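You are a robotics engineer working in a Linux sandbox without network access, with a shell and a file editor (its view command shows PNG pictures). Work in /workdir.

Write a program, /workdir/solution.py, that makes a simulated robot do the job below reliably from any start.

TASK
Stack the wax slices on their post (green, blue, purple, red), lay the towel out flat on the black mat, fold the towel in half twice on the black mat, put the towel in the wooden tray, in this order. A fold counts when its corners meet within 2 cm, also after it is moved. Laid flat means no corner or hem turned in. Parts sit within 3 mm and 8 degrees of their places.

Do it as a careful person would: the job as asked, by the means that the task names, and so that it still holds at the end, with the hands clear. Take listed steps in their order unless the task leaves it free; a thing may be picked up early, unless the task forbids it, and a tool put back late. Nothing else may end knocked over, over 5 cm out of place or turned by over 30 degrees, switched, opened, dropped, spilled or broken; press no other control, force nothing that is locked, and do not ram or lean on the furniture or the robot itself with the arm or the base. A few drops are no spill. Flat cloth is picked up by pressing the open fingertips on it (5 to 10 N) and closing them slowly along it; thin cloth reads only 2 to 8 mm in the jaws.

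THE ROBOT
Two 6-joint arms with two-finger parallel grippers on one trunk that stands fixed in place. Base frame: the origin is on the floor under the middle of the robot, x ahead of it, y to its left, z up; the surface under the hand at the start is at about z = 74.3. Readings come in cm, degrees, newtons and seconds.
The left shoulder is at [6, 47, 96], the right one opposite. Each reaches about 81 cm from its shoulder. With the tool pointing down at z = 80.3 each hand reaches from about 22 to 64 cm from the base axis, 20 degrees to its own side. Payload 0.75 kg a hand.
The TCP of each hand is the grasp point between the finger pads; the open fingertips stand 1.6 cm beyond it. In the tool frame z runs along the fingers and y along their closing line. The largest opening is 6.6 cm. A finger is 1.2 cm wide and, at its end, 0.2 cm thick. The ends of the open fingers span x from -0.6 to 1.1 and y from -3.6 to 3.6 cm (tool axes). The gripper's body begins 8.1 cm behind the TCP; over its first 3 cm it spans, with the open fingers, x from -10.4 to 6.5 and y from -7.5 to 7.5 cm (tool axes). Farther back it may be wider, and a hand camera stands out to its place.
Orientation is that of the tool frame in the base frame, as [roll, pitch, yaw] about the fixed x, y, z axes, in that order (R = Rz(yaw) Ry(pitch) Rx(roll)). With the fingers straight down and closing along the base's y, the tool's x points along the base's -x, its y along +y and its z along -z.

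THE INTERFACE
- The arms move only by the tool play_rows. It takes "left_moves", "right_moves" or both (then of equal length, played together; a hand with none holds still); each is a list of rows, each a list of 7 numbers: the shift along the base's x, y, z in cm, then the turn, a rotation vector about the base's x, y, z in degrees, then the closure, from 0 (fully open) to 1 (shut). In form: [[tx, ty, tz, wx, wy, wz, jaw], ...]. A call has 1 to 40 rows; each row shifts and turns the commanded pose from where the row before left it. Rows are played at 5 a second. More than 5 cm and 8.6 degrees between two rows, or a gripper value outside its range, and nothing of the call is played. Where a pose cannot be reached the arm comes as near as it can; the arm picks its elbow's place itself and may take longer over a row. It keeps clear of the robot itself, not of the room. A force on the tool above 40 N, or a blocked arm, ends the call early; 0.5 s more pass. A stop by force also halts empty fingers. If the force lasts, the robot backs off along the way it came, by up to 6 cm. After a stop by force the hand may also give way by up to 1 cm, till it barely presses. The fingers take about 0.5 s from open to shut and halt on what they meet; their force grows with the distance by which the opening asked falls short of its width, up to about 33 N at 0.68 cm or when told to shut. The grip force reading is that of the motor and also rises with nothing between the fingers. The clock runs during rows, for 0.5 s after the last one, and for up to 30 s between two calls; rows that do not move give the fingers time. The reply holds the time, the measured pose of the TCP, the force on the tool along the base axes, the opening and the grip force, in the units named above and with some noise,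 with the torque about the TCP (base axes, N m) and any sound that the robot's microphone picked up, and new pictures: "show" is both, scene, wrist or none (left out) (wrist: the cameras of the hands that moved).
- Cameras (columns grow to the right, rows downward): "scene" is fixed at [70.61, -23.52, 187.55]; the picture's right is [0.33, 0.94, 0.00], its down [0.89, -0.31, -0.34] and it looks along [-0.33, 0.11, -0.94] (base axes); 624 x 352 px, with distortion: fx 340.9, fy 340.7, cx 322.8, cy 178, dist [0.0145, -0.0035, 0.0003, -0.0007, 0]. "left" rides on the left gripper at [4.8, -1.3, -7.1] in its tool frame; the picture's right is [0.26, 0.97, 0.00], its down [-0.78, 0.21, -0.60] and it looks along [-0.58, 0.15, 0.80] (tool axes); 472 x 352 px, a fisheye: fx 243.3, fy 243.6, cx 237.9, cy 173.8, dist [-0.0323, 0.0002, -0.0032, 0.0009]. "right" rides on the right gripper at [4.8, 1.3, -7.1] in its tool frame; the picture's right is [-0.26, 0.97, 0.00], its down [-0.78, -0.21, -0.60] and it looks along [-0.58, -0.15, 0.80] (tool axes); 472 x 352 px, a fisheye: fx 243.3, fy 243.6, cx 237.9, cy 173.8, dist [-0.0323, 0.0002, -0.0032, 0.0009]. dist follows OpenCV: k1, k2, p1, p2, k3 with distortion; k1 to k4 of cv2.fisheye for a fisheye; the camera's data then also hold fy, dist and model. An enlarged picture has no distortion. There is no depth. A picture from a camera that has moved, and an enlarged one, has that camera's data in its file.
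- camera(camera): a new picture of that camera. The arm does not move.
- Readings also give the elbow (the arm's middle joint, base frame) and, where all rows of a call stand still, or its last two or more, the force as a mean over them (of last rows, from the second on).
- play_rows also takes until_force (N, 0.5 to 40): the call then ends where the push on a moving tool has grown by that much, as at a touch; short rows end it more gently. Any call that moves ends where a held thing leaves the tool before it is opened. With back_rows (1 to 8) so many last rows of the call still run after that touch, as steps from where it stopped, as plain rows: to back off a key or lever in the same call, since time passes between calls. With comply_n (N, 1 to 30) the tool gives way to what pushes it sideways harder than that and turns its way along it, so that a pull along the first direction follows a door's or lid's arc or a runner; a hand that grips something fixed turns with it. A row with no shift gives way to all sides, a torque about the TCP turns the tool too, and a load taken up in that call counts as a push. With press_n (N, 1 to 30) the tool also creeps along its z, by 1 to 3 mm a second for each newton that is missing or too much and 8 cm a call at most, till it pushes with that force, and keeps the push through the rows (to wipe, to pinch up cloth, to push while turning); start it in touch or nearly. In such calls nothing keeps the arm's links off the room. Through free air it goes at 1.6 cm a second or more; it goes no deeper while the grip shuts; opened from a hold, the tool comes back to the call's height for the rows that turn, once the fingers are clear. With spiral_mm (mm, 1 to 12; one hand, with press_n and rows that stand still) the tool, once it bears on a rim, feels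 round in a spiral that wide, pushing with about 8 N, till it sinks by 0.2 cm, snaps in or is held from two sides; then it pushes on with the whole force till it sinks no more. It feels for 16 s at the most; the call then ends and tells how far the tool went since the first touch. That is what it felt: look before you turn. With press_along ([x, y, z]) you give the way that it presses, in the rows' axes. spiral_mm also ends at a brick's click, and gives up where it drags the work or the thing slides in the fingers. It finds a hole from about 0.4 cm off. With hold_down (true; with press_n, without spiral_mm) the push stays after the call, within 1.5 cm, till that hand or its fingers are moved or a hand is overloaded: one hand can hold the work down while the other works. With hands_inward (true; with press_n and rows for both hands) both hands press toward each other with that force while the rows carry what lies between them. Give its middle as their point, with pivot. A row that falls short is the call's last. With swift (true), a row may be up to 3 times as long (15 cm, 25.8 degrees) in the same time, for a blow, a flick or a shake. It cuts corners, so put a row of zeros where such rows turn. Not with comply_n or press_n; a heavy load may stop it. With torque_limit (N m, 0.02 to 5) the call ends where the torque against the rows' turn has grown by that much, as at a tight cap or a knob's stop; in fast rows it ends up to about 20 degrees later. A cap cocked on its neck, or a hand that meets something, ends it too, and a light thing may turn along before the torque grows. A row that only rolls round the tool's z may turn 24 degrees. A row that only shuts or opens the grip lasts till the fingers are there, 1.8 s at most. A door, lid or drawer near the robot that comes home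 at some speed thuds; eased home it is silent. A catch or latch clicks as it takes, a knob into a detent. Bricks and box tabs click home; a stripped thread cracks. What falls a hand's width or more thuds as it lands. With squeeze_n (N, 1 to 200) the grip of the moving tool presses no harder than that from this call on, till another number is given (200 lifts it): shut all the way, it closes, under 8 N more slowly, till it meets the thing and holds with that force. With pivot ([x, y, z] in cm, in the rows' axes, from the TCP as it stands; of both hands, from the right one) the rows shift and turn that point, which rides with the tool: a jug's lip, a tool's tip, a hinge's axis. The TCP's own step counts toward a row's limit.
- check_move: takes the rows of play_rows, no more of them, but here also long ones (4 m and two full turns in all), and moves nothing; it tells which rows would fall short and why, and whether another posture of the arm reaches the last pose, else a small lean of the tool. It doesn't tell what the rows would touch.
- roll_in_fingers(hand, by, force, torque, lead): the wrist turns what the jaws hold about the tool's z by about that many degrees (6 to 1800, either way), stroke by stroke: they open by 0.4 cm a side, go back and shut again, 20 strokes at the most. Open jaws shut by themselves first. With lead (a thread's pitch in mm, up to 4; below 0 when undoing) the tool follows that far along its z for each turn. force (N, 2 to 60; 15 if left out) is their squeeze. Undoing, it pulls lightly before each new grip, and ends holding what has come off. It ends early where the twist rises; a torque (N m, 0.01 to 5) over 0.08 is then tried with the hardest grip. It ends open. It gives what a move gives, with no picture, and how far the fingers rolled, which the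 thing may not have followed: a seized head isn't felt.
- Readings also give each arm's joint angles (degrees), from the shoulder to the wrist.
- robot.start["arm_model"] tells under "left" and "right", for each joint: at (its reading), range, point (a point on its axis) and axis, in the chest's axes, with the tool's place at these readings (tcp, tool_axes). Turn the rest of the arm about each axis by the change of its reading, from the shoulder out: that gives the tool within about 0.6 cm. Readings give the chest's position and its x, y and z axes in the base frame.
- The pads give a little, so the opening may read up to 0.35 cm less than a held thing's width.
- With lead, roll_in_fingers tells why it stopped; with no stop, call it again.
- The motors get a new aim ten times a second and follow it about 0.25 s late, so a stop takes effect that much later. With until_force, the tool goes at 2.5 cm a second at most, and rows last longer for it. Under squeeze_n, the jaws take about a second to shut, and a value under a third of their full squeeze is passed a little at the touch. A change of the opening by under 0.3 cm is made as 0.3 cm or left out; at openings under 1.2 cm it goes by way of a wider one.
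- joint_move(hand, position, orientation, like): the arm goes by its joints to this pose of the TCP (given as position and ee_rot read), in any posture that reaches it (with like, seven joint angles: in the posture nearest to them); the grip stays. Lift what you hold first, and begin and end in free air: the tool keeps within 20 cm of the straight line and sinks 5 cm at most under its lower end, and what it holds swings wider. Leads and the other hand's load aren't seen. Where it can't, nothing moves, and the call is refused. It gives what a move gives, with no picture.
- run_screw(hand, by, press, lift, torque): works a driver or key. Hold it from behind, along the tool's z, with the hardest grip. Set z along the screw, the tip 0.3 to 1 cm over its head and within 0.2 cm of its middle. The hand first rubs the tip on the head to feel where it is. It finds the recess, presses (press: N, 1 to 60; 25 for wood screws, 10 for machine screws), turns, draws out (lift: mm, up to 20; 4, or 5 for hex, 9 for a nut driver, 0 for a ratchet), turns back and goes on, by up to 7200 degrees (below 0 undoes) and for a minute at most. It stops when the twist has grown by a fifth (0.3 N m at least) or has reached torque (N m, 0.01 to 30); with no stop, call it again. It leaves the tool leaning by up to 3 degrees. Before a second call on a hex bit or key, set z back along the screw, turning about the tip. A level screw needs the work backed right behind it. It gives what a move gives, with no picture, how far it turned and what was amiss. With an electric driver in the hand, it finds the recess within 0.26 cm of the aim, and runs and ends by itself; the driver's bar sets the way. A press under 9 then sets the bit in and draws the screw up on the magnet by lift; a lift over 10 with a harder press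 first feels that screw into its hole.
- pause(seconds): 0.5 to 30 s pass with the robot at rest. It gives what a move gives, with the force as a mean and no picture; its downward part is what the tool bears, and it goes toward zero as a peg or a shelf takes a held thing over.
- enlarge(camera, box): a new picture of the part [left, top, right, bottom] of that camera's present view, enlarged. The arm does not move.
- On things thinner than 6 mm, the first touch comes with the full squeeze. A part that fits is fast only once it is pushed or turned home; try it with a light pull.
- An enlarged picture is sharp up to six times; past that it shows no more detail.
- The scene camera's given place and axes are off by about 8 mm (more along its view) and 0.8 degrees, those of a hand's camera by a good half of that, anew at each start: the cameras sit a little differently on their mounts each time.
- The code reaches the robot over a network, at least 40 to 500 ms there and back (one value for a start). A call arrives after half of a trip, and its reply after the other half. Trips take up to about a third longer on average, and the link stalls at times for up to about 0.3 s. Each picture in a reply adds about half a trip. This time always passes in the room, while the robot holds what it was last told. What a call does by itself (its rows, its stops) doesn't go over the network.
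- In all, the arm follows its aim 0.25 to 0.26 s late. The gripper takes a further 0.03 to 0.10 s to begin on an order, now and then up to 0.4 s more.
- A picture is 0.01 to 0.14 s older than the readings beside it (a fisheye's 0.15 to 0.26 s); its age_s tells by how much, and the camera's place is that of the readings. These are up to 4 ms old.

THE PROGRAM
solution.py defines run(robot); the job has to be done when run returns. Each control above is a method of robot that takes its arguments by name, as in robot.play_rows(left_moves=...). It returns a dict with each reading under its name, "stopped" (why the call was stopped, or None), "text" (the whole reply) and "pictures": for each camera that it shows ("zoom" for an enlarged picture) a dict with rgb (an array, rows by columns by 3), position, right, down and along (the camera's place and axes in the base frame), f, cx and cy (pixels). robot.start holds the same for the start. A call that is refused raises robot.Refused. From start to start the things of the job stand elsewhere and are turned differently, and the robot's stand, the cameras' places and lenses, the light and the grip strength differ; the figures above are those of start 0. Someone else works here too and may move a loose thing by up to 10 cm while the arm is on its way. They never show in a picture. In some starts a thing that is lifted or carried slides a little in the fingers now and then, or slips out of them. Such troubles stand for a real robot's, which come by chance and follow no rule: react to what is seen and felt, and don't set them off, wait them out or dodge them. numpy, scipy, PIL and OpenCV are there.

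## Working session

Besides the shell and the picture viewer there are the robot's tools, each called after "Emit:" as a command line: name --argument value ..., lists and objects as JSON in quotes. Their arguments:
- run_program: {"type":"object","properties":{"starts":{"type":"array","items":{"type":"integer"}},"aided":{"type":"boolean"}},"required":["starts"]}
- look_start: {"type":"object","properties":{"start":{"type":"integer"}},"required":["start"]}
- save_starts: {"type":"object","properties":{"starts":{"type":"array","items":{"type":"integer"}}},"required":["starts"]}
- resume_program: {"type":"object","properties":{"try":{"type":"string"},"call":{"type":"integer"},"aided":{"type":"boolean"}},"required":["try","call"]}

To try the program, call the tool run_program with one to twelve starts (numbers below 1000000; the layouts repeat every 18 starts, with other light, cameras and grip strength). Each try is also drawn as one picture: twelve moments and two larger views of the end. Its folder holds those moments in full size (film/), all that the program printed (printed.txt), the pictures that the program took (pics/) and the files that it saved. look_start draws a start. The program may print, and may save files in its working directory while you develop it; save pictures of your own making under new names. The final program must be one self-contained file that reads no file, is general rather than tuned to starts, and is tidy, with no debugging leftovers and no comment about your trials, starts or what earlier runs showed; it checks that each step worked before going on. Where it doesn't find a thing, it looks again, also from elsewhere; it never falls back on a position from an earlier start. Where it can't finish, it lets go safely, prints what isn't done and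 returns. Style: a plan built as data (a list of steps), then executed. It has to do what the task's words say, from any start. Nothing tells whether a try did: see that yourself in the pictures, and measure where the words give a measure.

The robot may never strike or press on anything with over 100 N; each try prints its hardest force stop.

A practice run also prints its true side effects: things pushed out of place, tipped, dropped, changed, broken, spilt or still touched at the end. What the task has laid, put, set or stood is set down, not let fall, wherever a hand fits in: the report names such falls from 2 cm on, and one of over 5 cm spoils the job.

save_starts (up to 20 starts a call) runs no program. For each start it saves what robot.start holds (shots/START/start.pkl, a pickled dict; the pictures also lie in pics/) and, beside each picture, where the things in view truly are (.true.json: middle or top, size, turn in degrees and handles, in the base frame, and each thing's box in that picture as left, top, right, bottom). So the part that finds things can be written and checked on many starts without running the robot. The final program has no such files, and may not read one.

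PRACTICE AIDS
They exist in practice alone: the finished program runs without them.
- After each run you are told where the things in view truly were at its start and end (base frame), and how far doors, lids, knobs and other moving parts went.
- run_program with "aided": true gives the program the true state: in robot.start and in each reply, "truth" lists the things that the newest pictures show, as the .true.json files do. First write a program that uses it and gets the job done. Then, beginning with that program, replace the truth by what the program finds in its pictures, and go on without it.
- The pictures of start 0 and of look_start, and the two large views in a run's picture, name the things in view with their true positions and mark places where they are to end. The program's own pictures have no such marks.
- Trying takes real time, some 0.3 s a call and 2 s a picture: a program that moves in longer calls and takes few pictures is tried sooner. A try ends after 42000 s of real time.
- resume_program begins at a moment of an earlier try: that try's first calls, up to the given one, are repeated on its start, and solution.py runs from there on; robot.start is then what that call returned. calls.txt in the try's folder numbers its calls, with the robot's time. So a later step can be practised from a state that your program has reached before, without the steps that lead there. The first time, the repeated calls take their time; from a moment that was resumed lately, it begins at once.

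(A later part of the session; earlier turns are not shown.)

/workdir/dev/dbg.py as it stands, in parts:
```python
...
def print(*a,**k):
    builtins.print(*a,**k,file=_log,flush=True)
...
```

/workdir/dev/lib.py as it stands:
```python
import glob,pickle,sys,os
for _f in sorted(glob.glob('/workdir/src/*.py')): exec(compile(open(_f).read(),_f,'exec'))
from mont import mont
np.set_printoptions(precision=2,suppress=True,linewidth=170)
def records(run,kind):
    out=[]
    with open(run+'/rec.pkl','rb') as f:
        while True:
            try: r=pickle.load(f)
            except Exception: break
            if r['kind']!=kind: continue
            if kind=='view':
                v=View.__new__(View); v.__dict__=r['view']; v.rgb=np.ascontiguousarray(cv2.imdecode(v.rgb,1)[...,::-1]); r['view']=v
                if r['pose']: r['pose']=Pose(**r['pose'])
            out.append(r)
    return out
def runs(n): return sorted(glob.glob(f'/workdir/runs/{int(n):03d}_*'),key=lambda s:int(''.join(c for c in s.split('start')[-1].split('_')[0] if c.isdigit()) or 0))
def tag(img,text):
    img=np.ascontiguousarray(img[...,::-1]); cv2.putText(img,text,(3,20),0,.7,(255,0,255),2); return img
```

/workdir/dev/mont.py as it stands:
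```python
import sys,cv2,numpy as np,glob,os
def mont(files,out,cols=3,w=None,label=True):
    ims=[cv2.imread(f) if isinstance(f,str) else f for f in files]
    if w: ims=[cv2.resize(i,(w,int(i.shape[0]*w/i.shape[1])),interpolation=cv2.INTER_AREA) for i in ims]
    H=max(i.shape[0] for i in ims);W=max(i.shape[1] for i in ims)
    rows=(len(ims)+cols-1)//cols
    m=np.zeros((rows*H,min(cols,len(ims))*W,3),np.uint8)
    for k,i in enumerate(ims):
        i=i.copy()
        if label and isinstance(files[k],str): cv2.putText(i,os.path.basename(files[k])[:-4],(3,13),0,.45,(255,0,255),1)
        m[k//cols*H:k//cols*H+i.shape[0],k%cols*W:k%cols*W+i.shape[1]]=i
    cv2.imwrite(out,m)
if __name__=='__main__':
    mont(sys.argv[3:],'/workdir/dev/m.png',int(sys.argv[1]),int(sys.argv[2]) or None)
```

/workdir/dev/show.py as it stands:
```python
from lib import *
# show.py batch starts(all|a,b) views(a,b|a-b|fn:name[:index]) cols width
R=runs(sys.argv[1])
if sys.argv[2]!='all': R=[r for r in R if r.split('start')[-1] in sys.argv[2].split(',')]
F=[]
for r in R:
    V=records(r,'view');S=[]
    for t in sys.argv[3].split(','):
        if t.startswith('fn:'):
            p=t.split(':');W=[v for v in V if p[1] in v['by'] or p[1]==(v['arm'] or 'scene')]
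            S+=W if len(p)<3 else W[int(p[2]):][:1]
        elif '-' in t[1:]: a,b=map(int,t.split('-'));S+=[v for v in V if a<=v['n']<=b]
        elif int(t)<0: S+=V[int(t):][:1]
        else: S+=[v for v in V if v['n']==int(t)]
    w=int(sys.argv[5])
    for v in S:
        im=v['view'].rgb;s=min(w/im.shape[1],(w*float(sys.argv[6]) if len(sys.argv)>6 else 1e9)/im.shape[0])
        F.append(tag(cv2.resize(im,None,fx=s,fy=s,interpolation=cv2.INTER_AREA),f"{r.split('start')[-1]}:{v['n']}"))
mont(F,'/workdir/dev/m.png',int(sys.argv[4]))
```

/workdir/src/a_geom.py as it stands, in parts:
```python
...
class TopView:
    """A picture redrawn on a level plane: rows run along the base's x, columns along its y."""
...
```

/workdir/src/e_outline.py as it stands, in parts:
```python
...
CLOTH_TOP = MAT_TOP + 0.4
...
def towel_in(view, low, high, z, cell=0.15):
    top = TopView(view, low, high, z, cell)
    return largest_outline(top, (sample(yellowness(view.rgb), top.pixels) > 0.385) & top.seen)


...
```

View /workdir/dev/m.png

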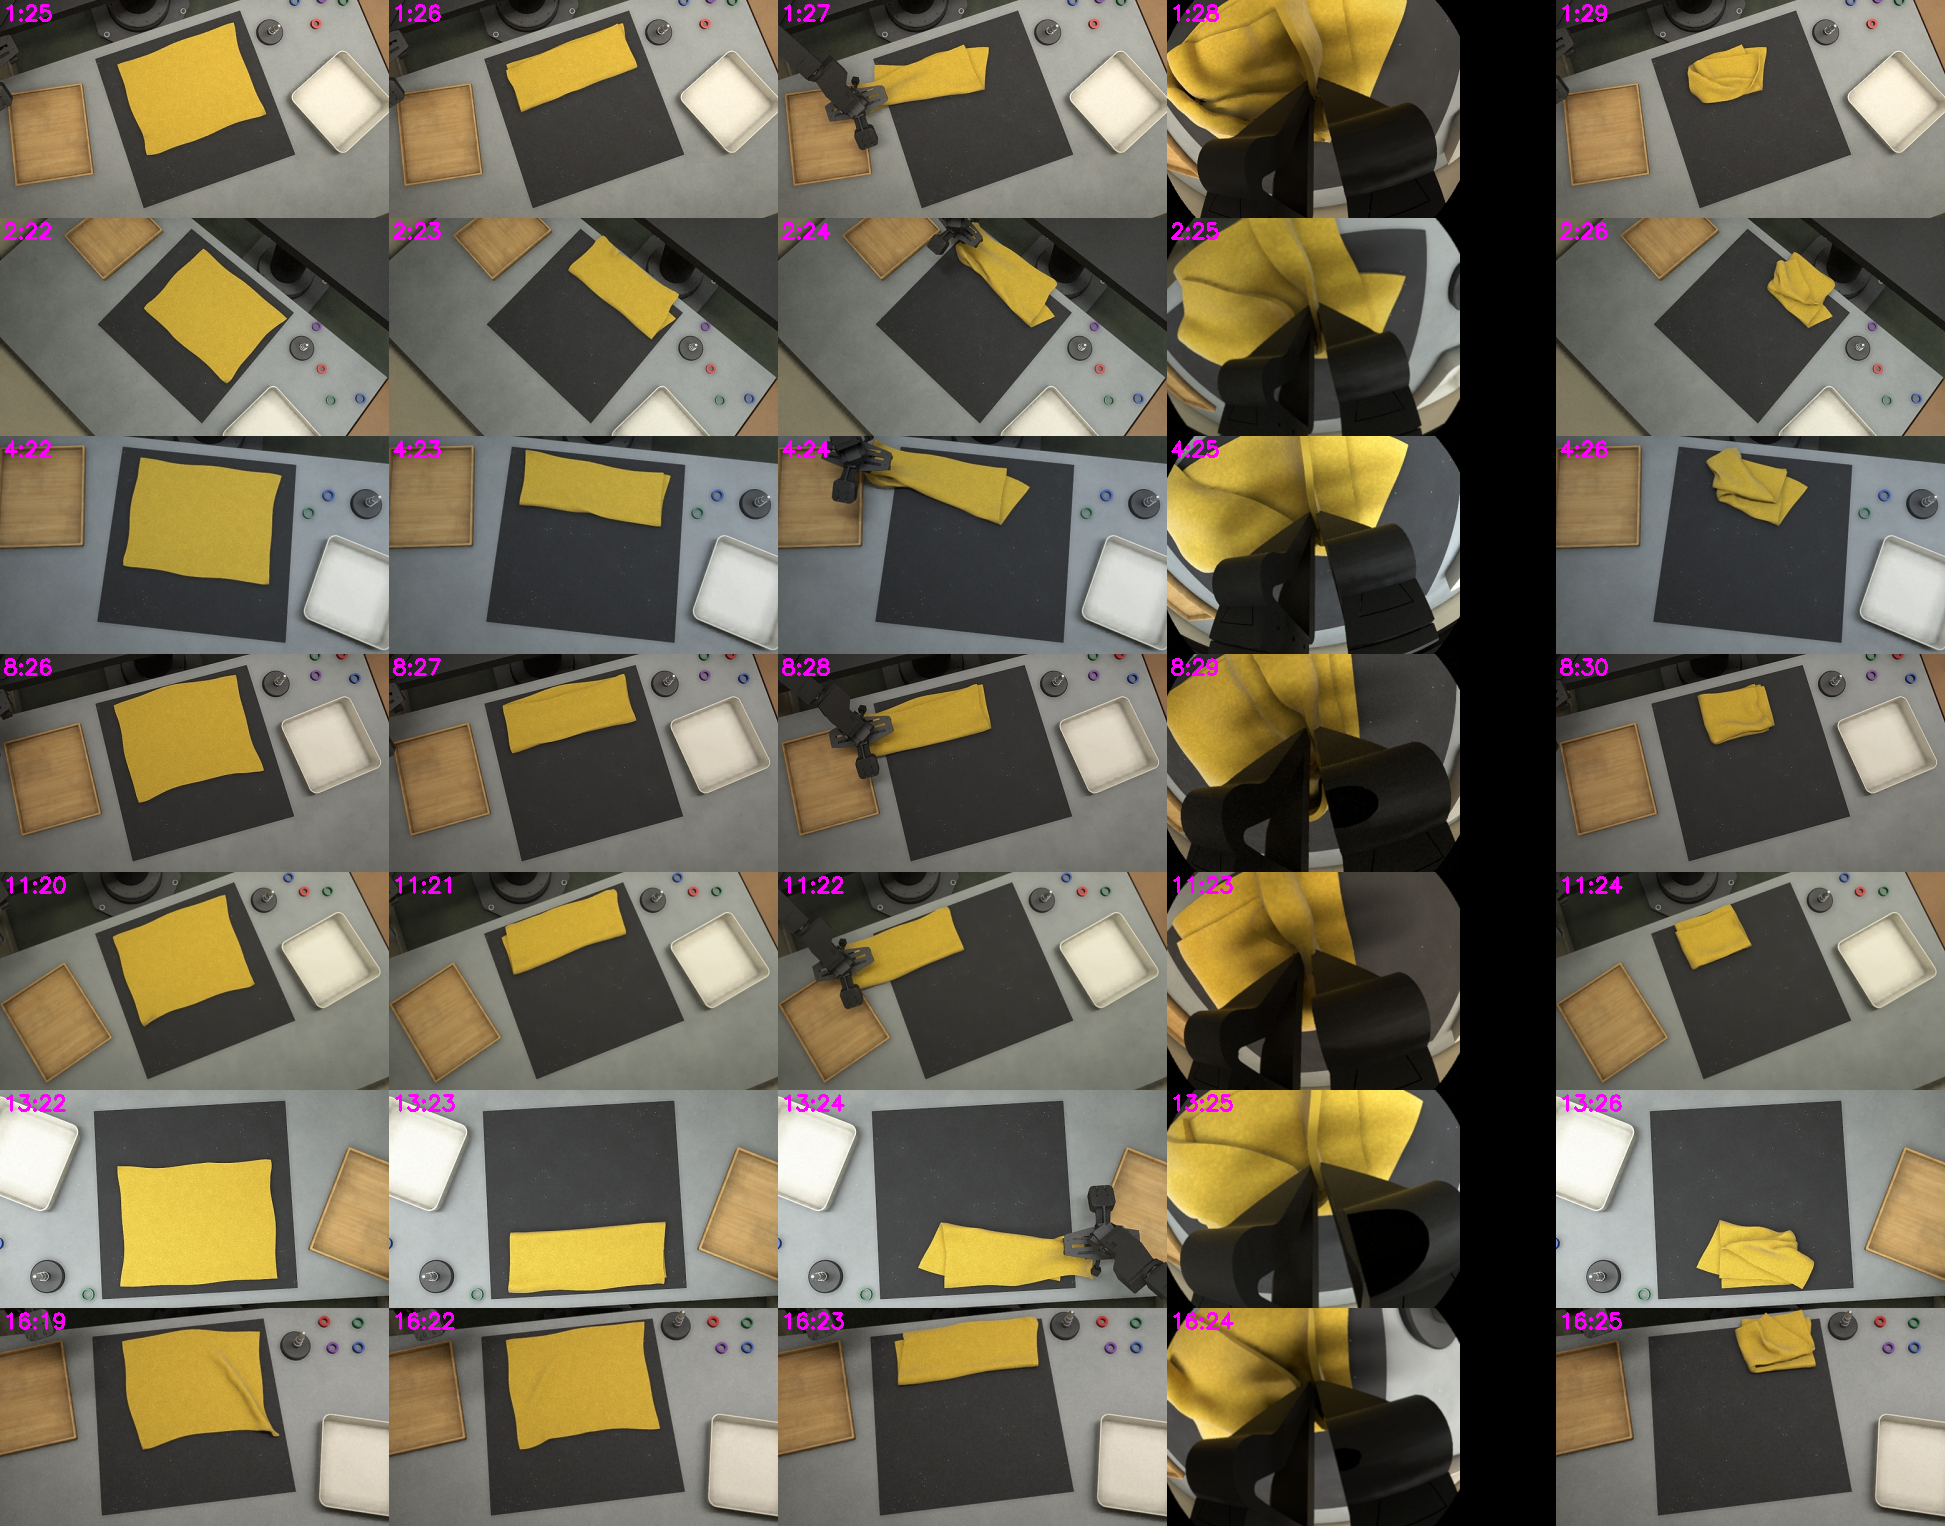

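```bash
cd /workdir/dev && cat > f1.py <<'EOF'
from lib import *
for r in runs(9):
    V=[v for v in records(r,'view') if 'look_at_mat' in v['by']]
    for v in V:
        t=v['truth']['towel']; c=np.array(t['own_corners']); o=towel_in(v['view'],(15,-45),(85,35),CLOTH_TOP)
        if t['lies_open']>.9: 
            e=[min((k.place-p[:2] for k in o.corners),key=length) for p in c[np.argsort(c[:,0]//45*100+c[:,1])]]
            print(r.split('start')[-1],v['n'],'flat',t['lies_open'],t['top_z'],o.box.size,round(o.area),np.array([k.neatness for k in o.corners]),np.round(e,1).tolist())
        if v['by'][1]=='run':
            a,b=sorted([(0,1),(3,2)],key=lambda p:c[p[0],1]); d=lambda p:(c[p[0]]-c[p[1]])*np.sign(c[p[0],2]-c[p[1],2]+.01)
            print(r.split('start')[-1],v['n'],'   fold',d(a),d(b),o.box.size,t['top_z'], c.tolist() if o.box.size[0]<20 else '')
EOF
python3 f1.py; for s in 3 6 7; do grep "#44" ../runs/009_start$s/log.txt | cut -c1-420; done
```

```text
0 25 flat 0.95 75.8 [37.14 28.1 ] 928 [0.77 0.57 0.22 0.52] [[0.2, 0.4], [-0.3, 1.2], [0.7, 0.5], [0.1, 0.7]]
0 28 flat 1.0 75.7 [36.5  29.43] 989 [0.64 0.58 0.53 0.8 ] [[0.2, 0.2], [-0.1, 0.3], [1.0, 0.7], [-0.0, 0.7]]
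1 19 flat 0.95 76.5 [36.11 28.46] 932 [0.73 0.19 0.53 0.55] [[0.2, -0.8], [0.2, -0.4], [0.1, -1.1], [0.4, -0.6]]
1 22 flat 0.99 75.7 [36.16 29.81] 967 [0.68 0.4  0.14 0.71] [[0.1, -0.8], [0.4, -0.3], [0.2, -0.7], [0.0, -0.5]]
1 25 flat 1.0 75.7 [36.75 28.34] 980 [0.66 0.5  0.41 0.5 ] [[0.0, -0.7], [0.3, -0.2], [0.1, -0.7], [0.4, -0.6]]
1 26    fold [ 1.6 -0.5  0.6] [-0.4 -1.8  0.9] [37.14 14.35] 76.3 
1 29    fold [-5.5 19.5  2.9] [-3.  -6.6  0.5] [24.73 14.48] 79.8 
2 19 flat 0.98 76.1 [36.39 29.78] 958 [0.63 0.63 0.04 0.62] [[-0.1, -0.6], [0.3, 0.1], [0.5, -0.8], [0.3, -0.8]]
2 22 flat 1.0 75.8 [37.23 28.7 ] 994 [0.65 0.63 0.34 0.45] [[-0.1, -0.4], [0.8, -0.3], [0.3, -0.9], [0.4, -0.5]]
2 23    fold [6.6 0.5 0.3] [7.  4.2 0.6] [37.89 17.36] 76.0 
2 26    fold [  1.5 -15.4   0.4] [9.2 6.4 1.5] [25.11 17.63] 78.8 
4 22 flat 1.0 75.6 [36.75 28.2 ] 982 [0.8  0.61 0.73 0.65] [[0.8, -0.1], [0.1, 0.0], [1.1, 0.0], [0.6, 0.6]]
4 23    fold [-1.6 -1.   1.2] [-0.4 -2.   0.9] [37.52 14.22] 76.5 
4 26    fold [ 5.3 13.6  1.5] [-4.  -5.8  0.6] [25.84 14.47] 79.6 
5 26 flat 1.0 75.0 [36.94 29.46] 986 [0.66 0.72 0.22 0.81] [[0.6, 0.0], [0.6, 0.5], [1.0, 0.2], [0.8, 0.6]]
8 26 flat 1.0 75.5 [36.33 29.57] 984 [0.69 0.55 0.45 0.72] [[0.0, -0.3], [0.1, 0.3], [0.1, 0.2], [0.4, 0.2]]
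8 27    fold [0.4 0.  0.8] [-0.4 -0.3  1.1] [36.82 15.3 ] 76.5 
8 30    fold [-0.5 -1.6  0.9] [-0.1 -2.8  1.2] [19.14 14.68] 79.4 [[28.7, 7.3, 75.5], [29.2, 8.9, 74.6], [29.9, 6.8, 76.4], [30.0, 9.6, 75.2]]
11 20 flat 0.96 76.0 [36.81 28.59] 959 [0.58 0.46 0.45 0.46] [[0.2, 0.1], [0.4, 0.1], [-0.0, -0.1], [0.8, 0.1]]
11 21    fold [ 2.6 -2.2  0.6] [ 1.9 -0.7  0. ] [37.74 14.65] 77.1 
11 24    fold [2.  0.2 0. ] [ 2.6 -0.1  0.2] [19.65 14.4 ] 78.5 [[38.5, 1.3, 74.6], [36.5, 1.1, 74.6], [36.9, 2.5, 76.3], [39.5, 2.4, 76.5]]
13 19 flat 0.93 77.8 [35.67 29.25] 896 [0.82 0.46 0.59 0.83] [[0.2, 0.1], [0.2, 0.4], [-0.9, 1.0], [0.4, 0.5]]
13 22 flat 0.99 75.6 [36.34 28.27] 971 [0.84 0.46 0.59 0.71] [[0.3, 0.1], [0.3, 0.4], [0.1, 0.2], [0.7, 0.5]]
13 23    fold [ 1.4 -0.6  0. ] [ 1.2 -0.2  0. ] [36.94 14.49] 76.4 
13 26    fold [ 3.4 18.5  0.2] [4.9 5.5 0. ] [26.5  14.97] 79.2 
16 19 flat 0.93 77.2 [35.69 29.84] 905 [0.72 0.56 0.   0.85] [[-0.3, -0.4], [0.2, -0.1], [0.3, -0.5], [0.4, -0.7]]
16 22 flat 0.98 75.4 [36.74 28.87] 952 [0.83 0.6  0.62 0.61] [[-0.3, -0.3], [0.1, 0.0], [0.3, -0.6], [0.5, -0.3]]
16 23    fold [ 2.2 -2.3  0. ] [ 1.3 -0.6  0.1] [37.8  14.42] 76.9 
16 25    fold [ 0.1 -9.5  0.8] [1.3 0.3 0. ] [19.64 16.14] 78.8 [[27.4, 4.9, 74.6], [26.1, 4.6, 74.6], [24.5, 2.8, 76.3], [24.6, -6.7, 77.1]]
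  #44 t=80.8 rt=423 l n=24 at [47.3  24.48 90.2 ] f=-210 l=3 err [ -5.1   11.5   11.54  -0.8    1.76 -36.8 ] F [-7.7  5.1 -1. ] op 4.3 gf 0.1  ['left hand out of reach, approached as far as the arm can: row 17 (row 17: joint 6 at its end (1 is at the shoulder); short by 2.6 cm and 7.0 degrees)']
  #44 t=80.8 rt=423 r n=24 at [ 39.28 -20.31  89.5 ] f=86 l=0 err [ -1.51  -5.73  10.77   0.73   0.12 -19.09] F [-5.7 -4.6 -1.2] op 4.3 gf 0.0  ['left hand out of reach, approached as far as the arm can: row 17 (row 17: joint 6 at its end (1 is at the shoulder); short by 2.6 cm and 7.0 degrees)']
  #44 t=90.1 rt=475 l n=24 at [47.24 28.53 89.82] f=-210 l=3 err [ -4.32   9.53  11.14   1.5    3.77 -32.41] F [-7.   4.4 -0.9] op 4.28 gf 0.1  ['left hand out of reach, approached as far as the arm can: row 17 (row 17: joint 6 at its end (1 is at the shoulder); short by 1.5 cm and 5.0 degrees)']
  #44 t=90.1 rt=475 r n=24 at [ 33.62 -14.21  89.57] f=82 l=0 err [ -0.11  -7.2   10.93   0.4   -0.02 -18.14] F [-4.5 -7.  -1.5] op 4.28 gf 0.2  ['left hand out of reach, approached as far as the arm can: row 17 (row 17: joint 6 at its end (1 is at the shoulder); short by 1.5 cm and 5.0 degrees)']
  #44 t=84.1 rt=422 l n=24 at [46.69 27.16 90.27] f=-215 l=3 err [ -5.69  11.77  11.6   -1.13  -0.89 -38.44] F [-7.5  3.5 -0.3] op 4.4 gf 0.1  ['left hand out of reach, approached as far as the arm can: row 16 (row 16: joint 6 at its end (1 is at the shoulder); short by 0.9 cm and 3.0 degrees)']
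  #44 t=84.1 rt=422 r n=24 at [ 32.16 -20.22  90.36] f=81 l=0 err [ -0.06  -7.75  11.64   0.75  -0.36 -23.61] F [-3.5 -5.8 -0.4] op 4.59 gf 0.0  ['left hand out of reach, approached as far as the arm can: row 16 (row 16: joint 6 at its end (1 is at the shoulder); short by 0.9 cm and 3.0 degrees)']
```

```bash
cd /workdir/dev && python3 - <<'EOF'
from lib import *
for v in records('/workdir/runs/009_start16','view')[9:]: print(v['n'],v['by'][0],v['truth']['stepped ring post']['centre'][:2],end='; ')
print()
for v in records('/workdir/runs/009_start2','view')[21:23]: print(v['n'],v['truth']['towel']['own_corners'])
EOF
grep -A12 "STEP first" ../runs/009_start2/log.txt | cut -c1-150; python3 show.py 9 0,5 16-21,23,26 4 480 0.57
```

```text
10 look_at_mat [35.2, 14.2]; 11 pick_from_heap [35.2, 14.2]; 12 pick_from_heap [35.2, 14.2]; 13 look_at_mat [35.2, 14.2]; 14 stretch_and_lay [35.2, 14.2]; 15 stretch_and_lay [35.2, 14.2]; 16 look_at_mat [35.2, 14.2]; 17 stretch_and_lay [35.2, 14.2]; 18 stretch_and_lay [35.2, 14.2]; 19 look_at_mat [35.2, 14.2]; 20 stretch_and_lay [29.5, 13.0]; 21 stretch_and_lay [29.5, 13.0]; 22 look_at_mat [29.5, 13.0]; 23 look_at_mat [29.5, 13.0]; 24 second_fold [29.5, 13.0]; 25 look_at_mat [29.5, 13.0]; 26 put_in_tray [29.5, 13.0]; 27 put_in_tray [29.5, 13.0]; 28 put_in_tray [29.5, 13.0]; 29 run [29.5, 13.0]; 
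22 [[34.7, 17.0, 74.6], [62.0, 15.3, 75.8], [62.2, -19.8, 74.8], [34.4, -19.2, 74.6]]
23 [[34.7, 17.0, 74.6], [27.7, 12.8, 74.0], [28.4, -19.7, 74.3], [35.0, -19.2, 74.6]]
STEP first_fold
  #68 t=159.0 rt=848 l n=16 at [62.42 14.75 79.27] f=-41 l=23 err [ 1.03  0.6   0.56 -0.39 -0.7   1.69] F [ 1.8 -0.9  2.7] op 3.77 gf 0.1  
  #68 t=159.0 rt=848 r n=16 at [ 62.13 -20.45  79.32] f=38 l=14 err [ 0.96 -0.91  0.63 -0.11 -0.64 -1.86] F [0.7 0.  2. ] op 3.82 gf 0.1  
  #69 t=160.7 rt=853 l n=4 at [61.81 14.63 74.97] f=-43 l=23 err [ 0.42  0.46  0.96 -0.55 -0.51  0.48] F [-10.3   7.1  13.3] op 3.74 gf 0.0  
  #69 t=160.7 rt=853 r n=4 at [ 61.46 -19.75  74.98] f=40 l=14 err [ 0.27 -0.22  0.98  0.2  -0.33 -0.12] F [-1.5 -2.9 14.1] op 3.85 gf 0.5  
  #70 t=162.6 rt=870 l n=5 at [60.8  13.24 75.01] f=-44 l=23 err [-0.57 -0.92  1.   -0.89 -0.3  -0.76] F [ 0.4 -2.2  7.1] op 0.23 gf 33.2 {'press_n': 
  #70 t=162.6 rt=870 r n=5 at [ 60.71 -18.43  75.02] f=41 l=15 err [-0.51  1.09  1.02  0.69 -0.42  1.06] F [6.2 4.8 8.8] op 0.26 gf 33.3 {'press_n': 5
  #71 t=164.0 rt=884 l n=3 at [60.04 13.81 77.29] f=-44 l=20 err [-1.36 -0.34 -1.69  0.42  1.78 -1.05] F [ 5.2 -4.6 -3.5] op 0.23 gf 33.1  
  #71 t=164.0 rt=884 r n=3 at [ 59.8  -18.8   77.48] f=41 l=12 err [-1.42  0.69 -1.54 -0.52  2.01  1.43] F [ 3.8  2.7 -3.5] op 0.23 gf 32.5  
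  #72 t=167.9 rt=928 l n=16 at [38.05 14.03 79.23] f=-139 l=3 err [ 0.39 -0.66  1.91 -2.59  2.18  0.56] F [  5.  -13.7  -3. ] op 0.21 gf 32.8  
  #72 t=167.9 rt=928 r n=16 at [ 37.6  -17.56  79.32] f=-233 l=4 err [ 0.61  0.47  1.98  2.91  1.95 -0.57] F [ 4.5 12.4 -3.2] op 0.26 gf 33.2  
  #73 t=171.7 rt=960 l n=15 at [34.34 19.36 82.31] f=-144 l=2 err [-0.    1.41 -0.36  1.62  0.68 -0.44] F [-1.6  0.1 -4.8] op 2.47 gf 0.1  
  #73 t=171.7 rt=960 r n=15 at [ 32.99 -21.94  82.24] f=-229 l=1 err [-0.01 -1.25 -0.46 -1.33  0.37  0.15] F [-1.2  0.2 -4.4] op 2.47 gf 0.0  
```

View /workdir/dev/m.png

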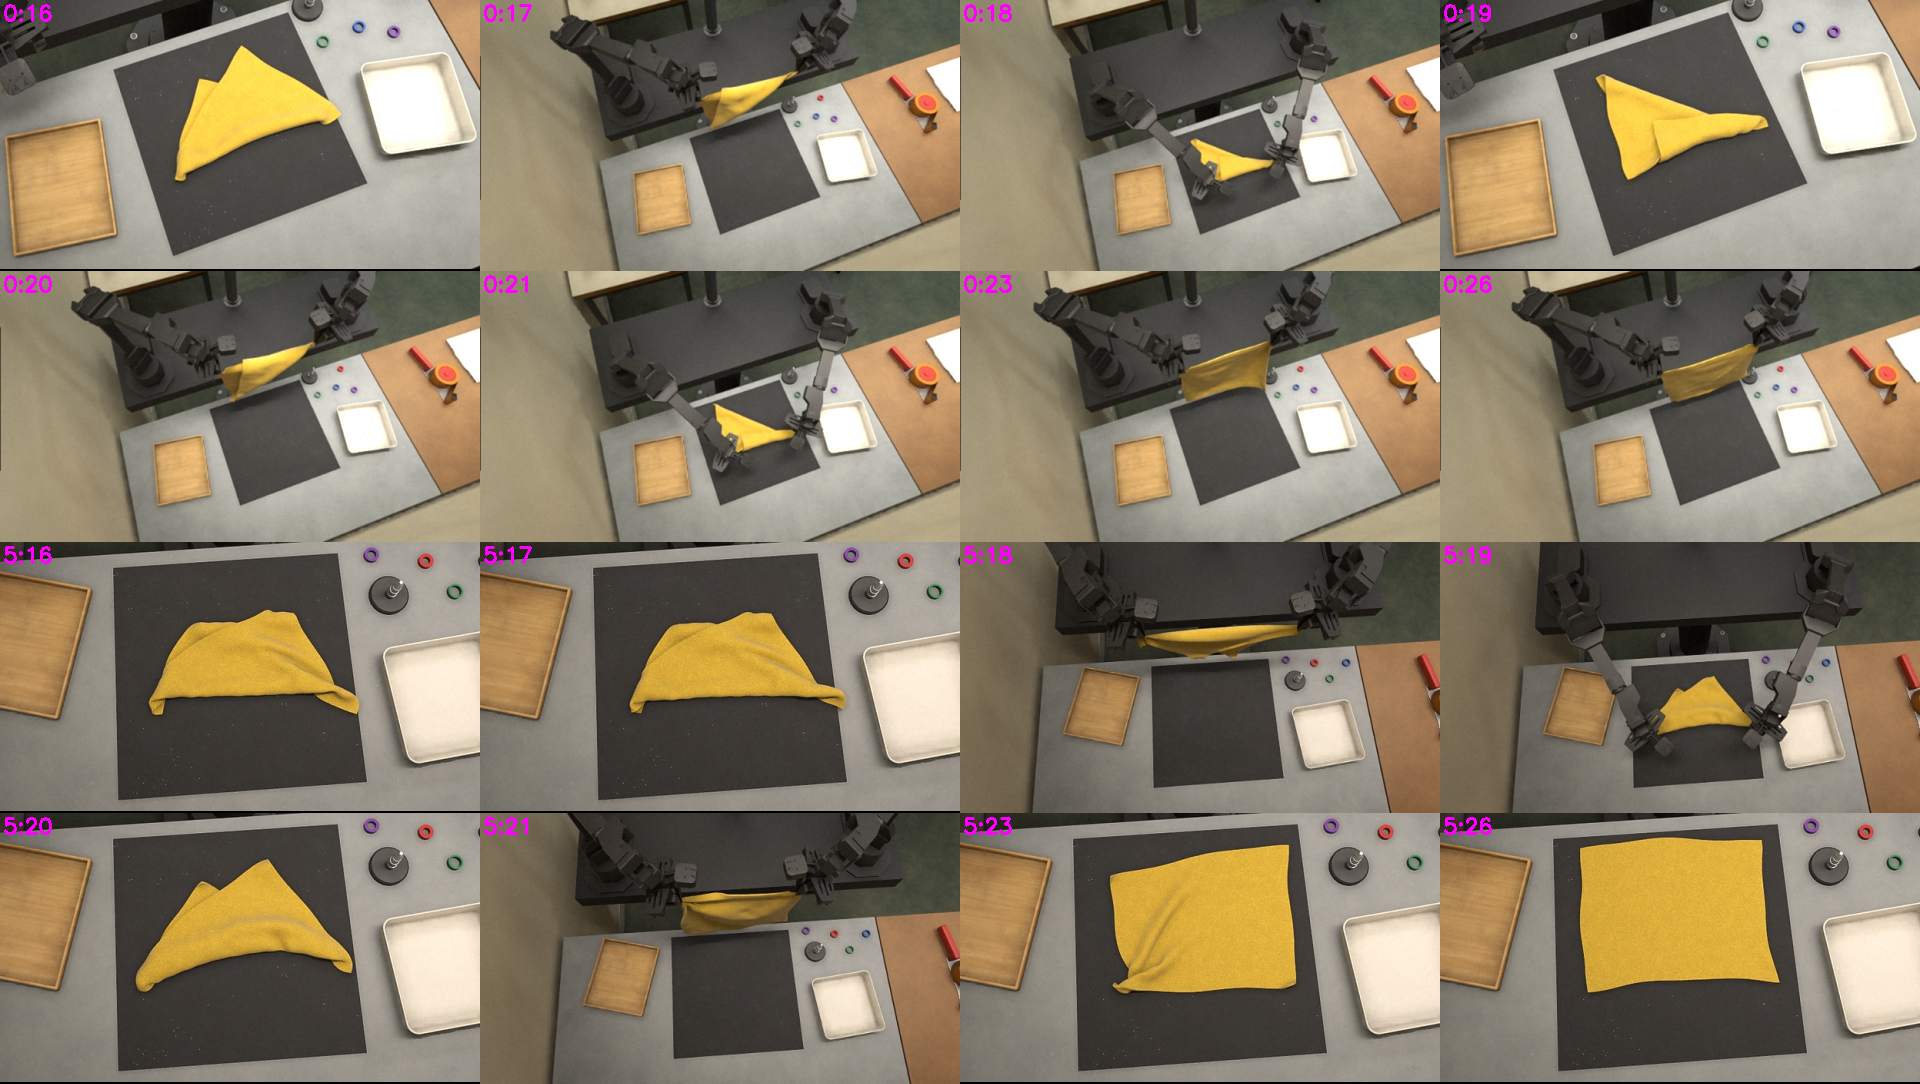

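```bash
cd /workdir/dev && python3 - <<'EOF'
from lib import *
F=[]
for s,n in ((0,25),(1,22),(2,22),(11,20),(13,19),(16,22),(11,21),(11,24),(8,30),(16,23)):
    r=[r for r in records(f'/workdir/runs/009_start{s}','view') if r['n']==n][0]; c=np.array(r['truth']['towel']['centre'][:2])
    h=np.array([17,21]) if n not in(24,30) else np.array([17,21])*.6
    F.append(tag(TopView(r['view'],c-h,c+h,74.7,h[1]/190).rgb,f'{s}:{n}'))
mont(F,'m.png',5)
EOF
```

```text
(no output)
```

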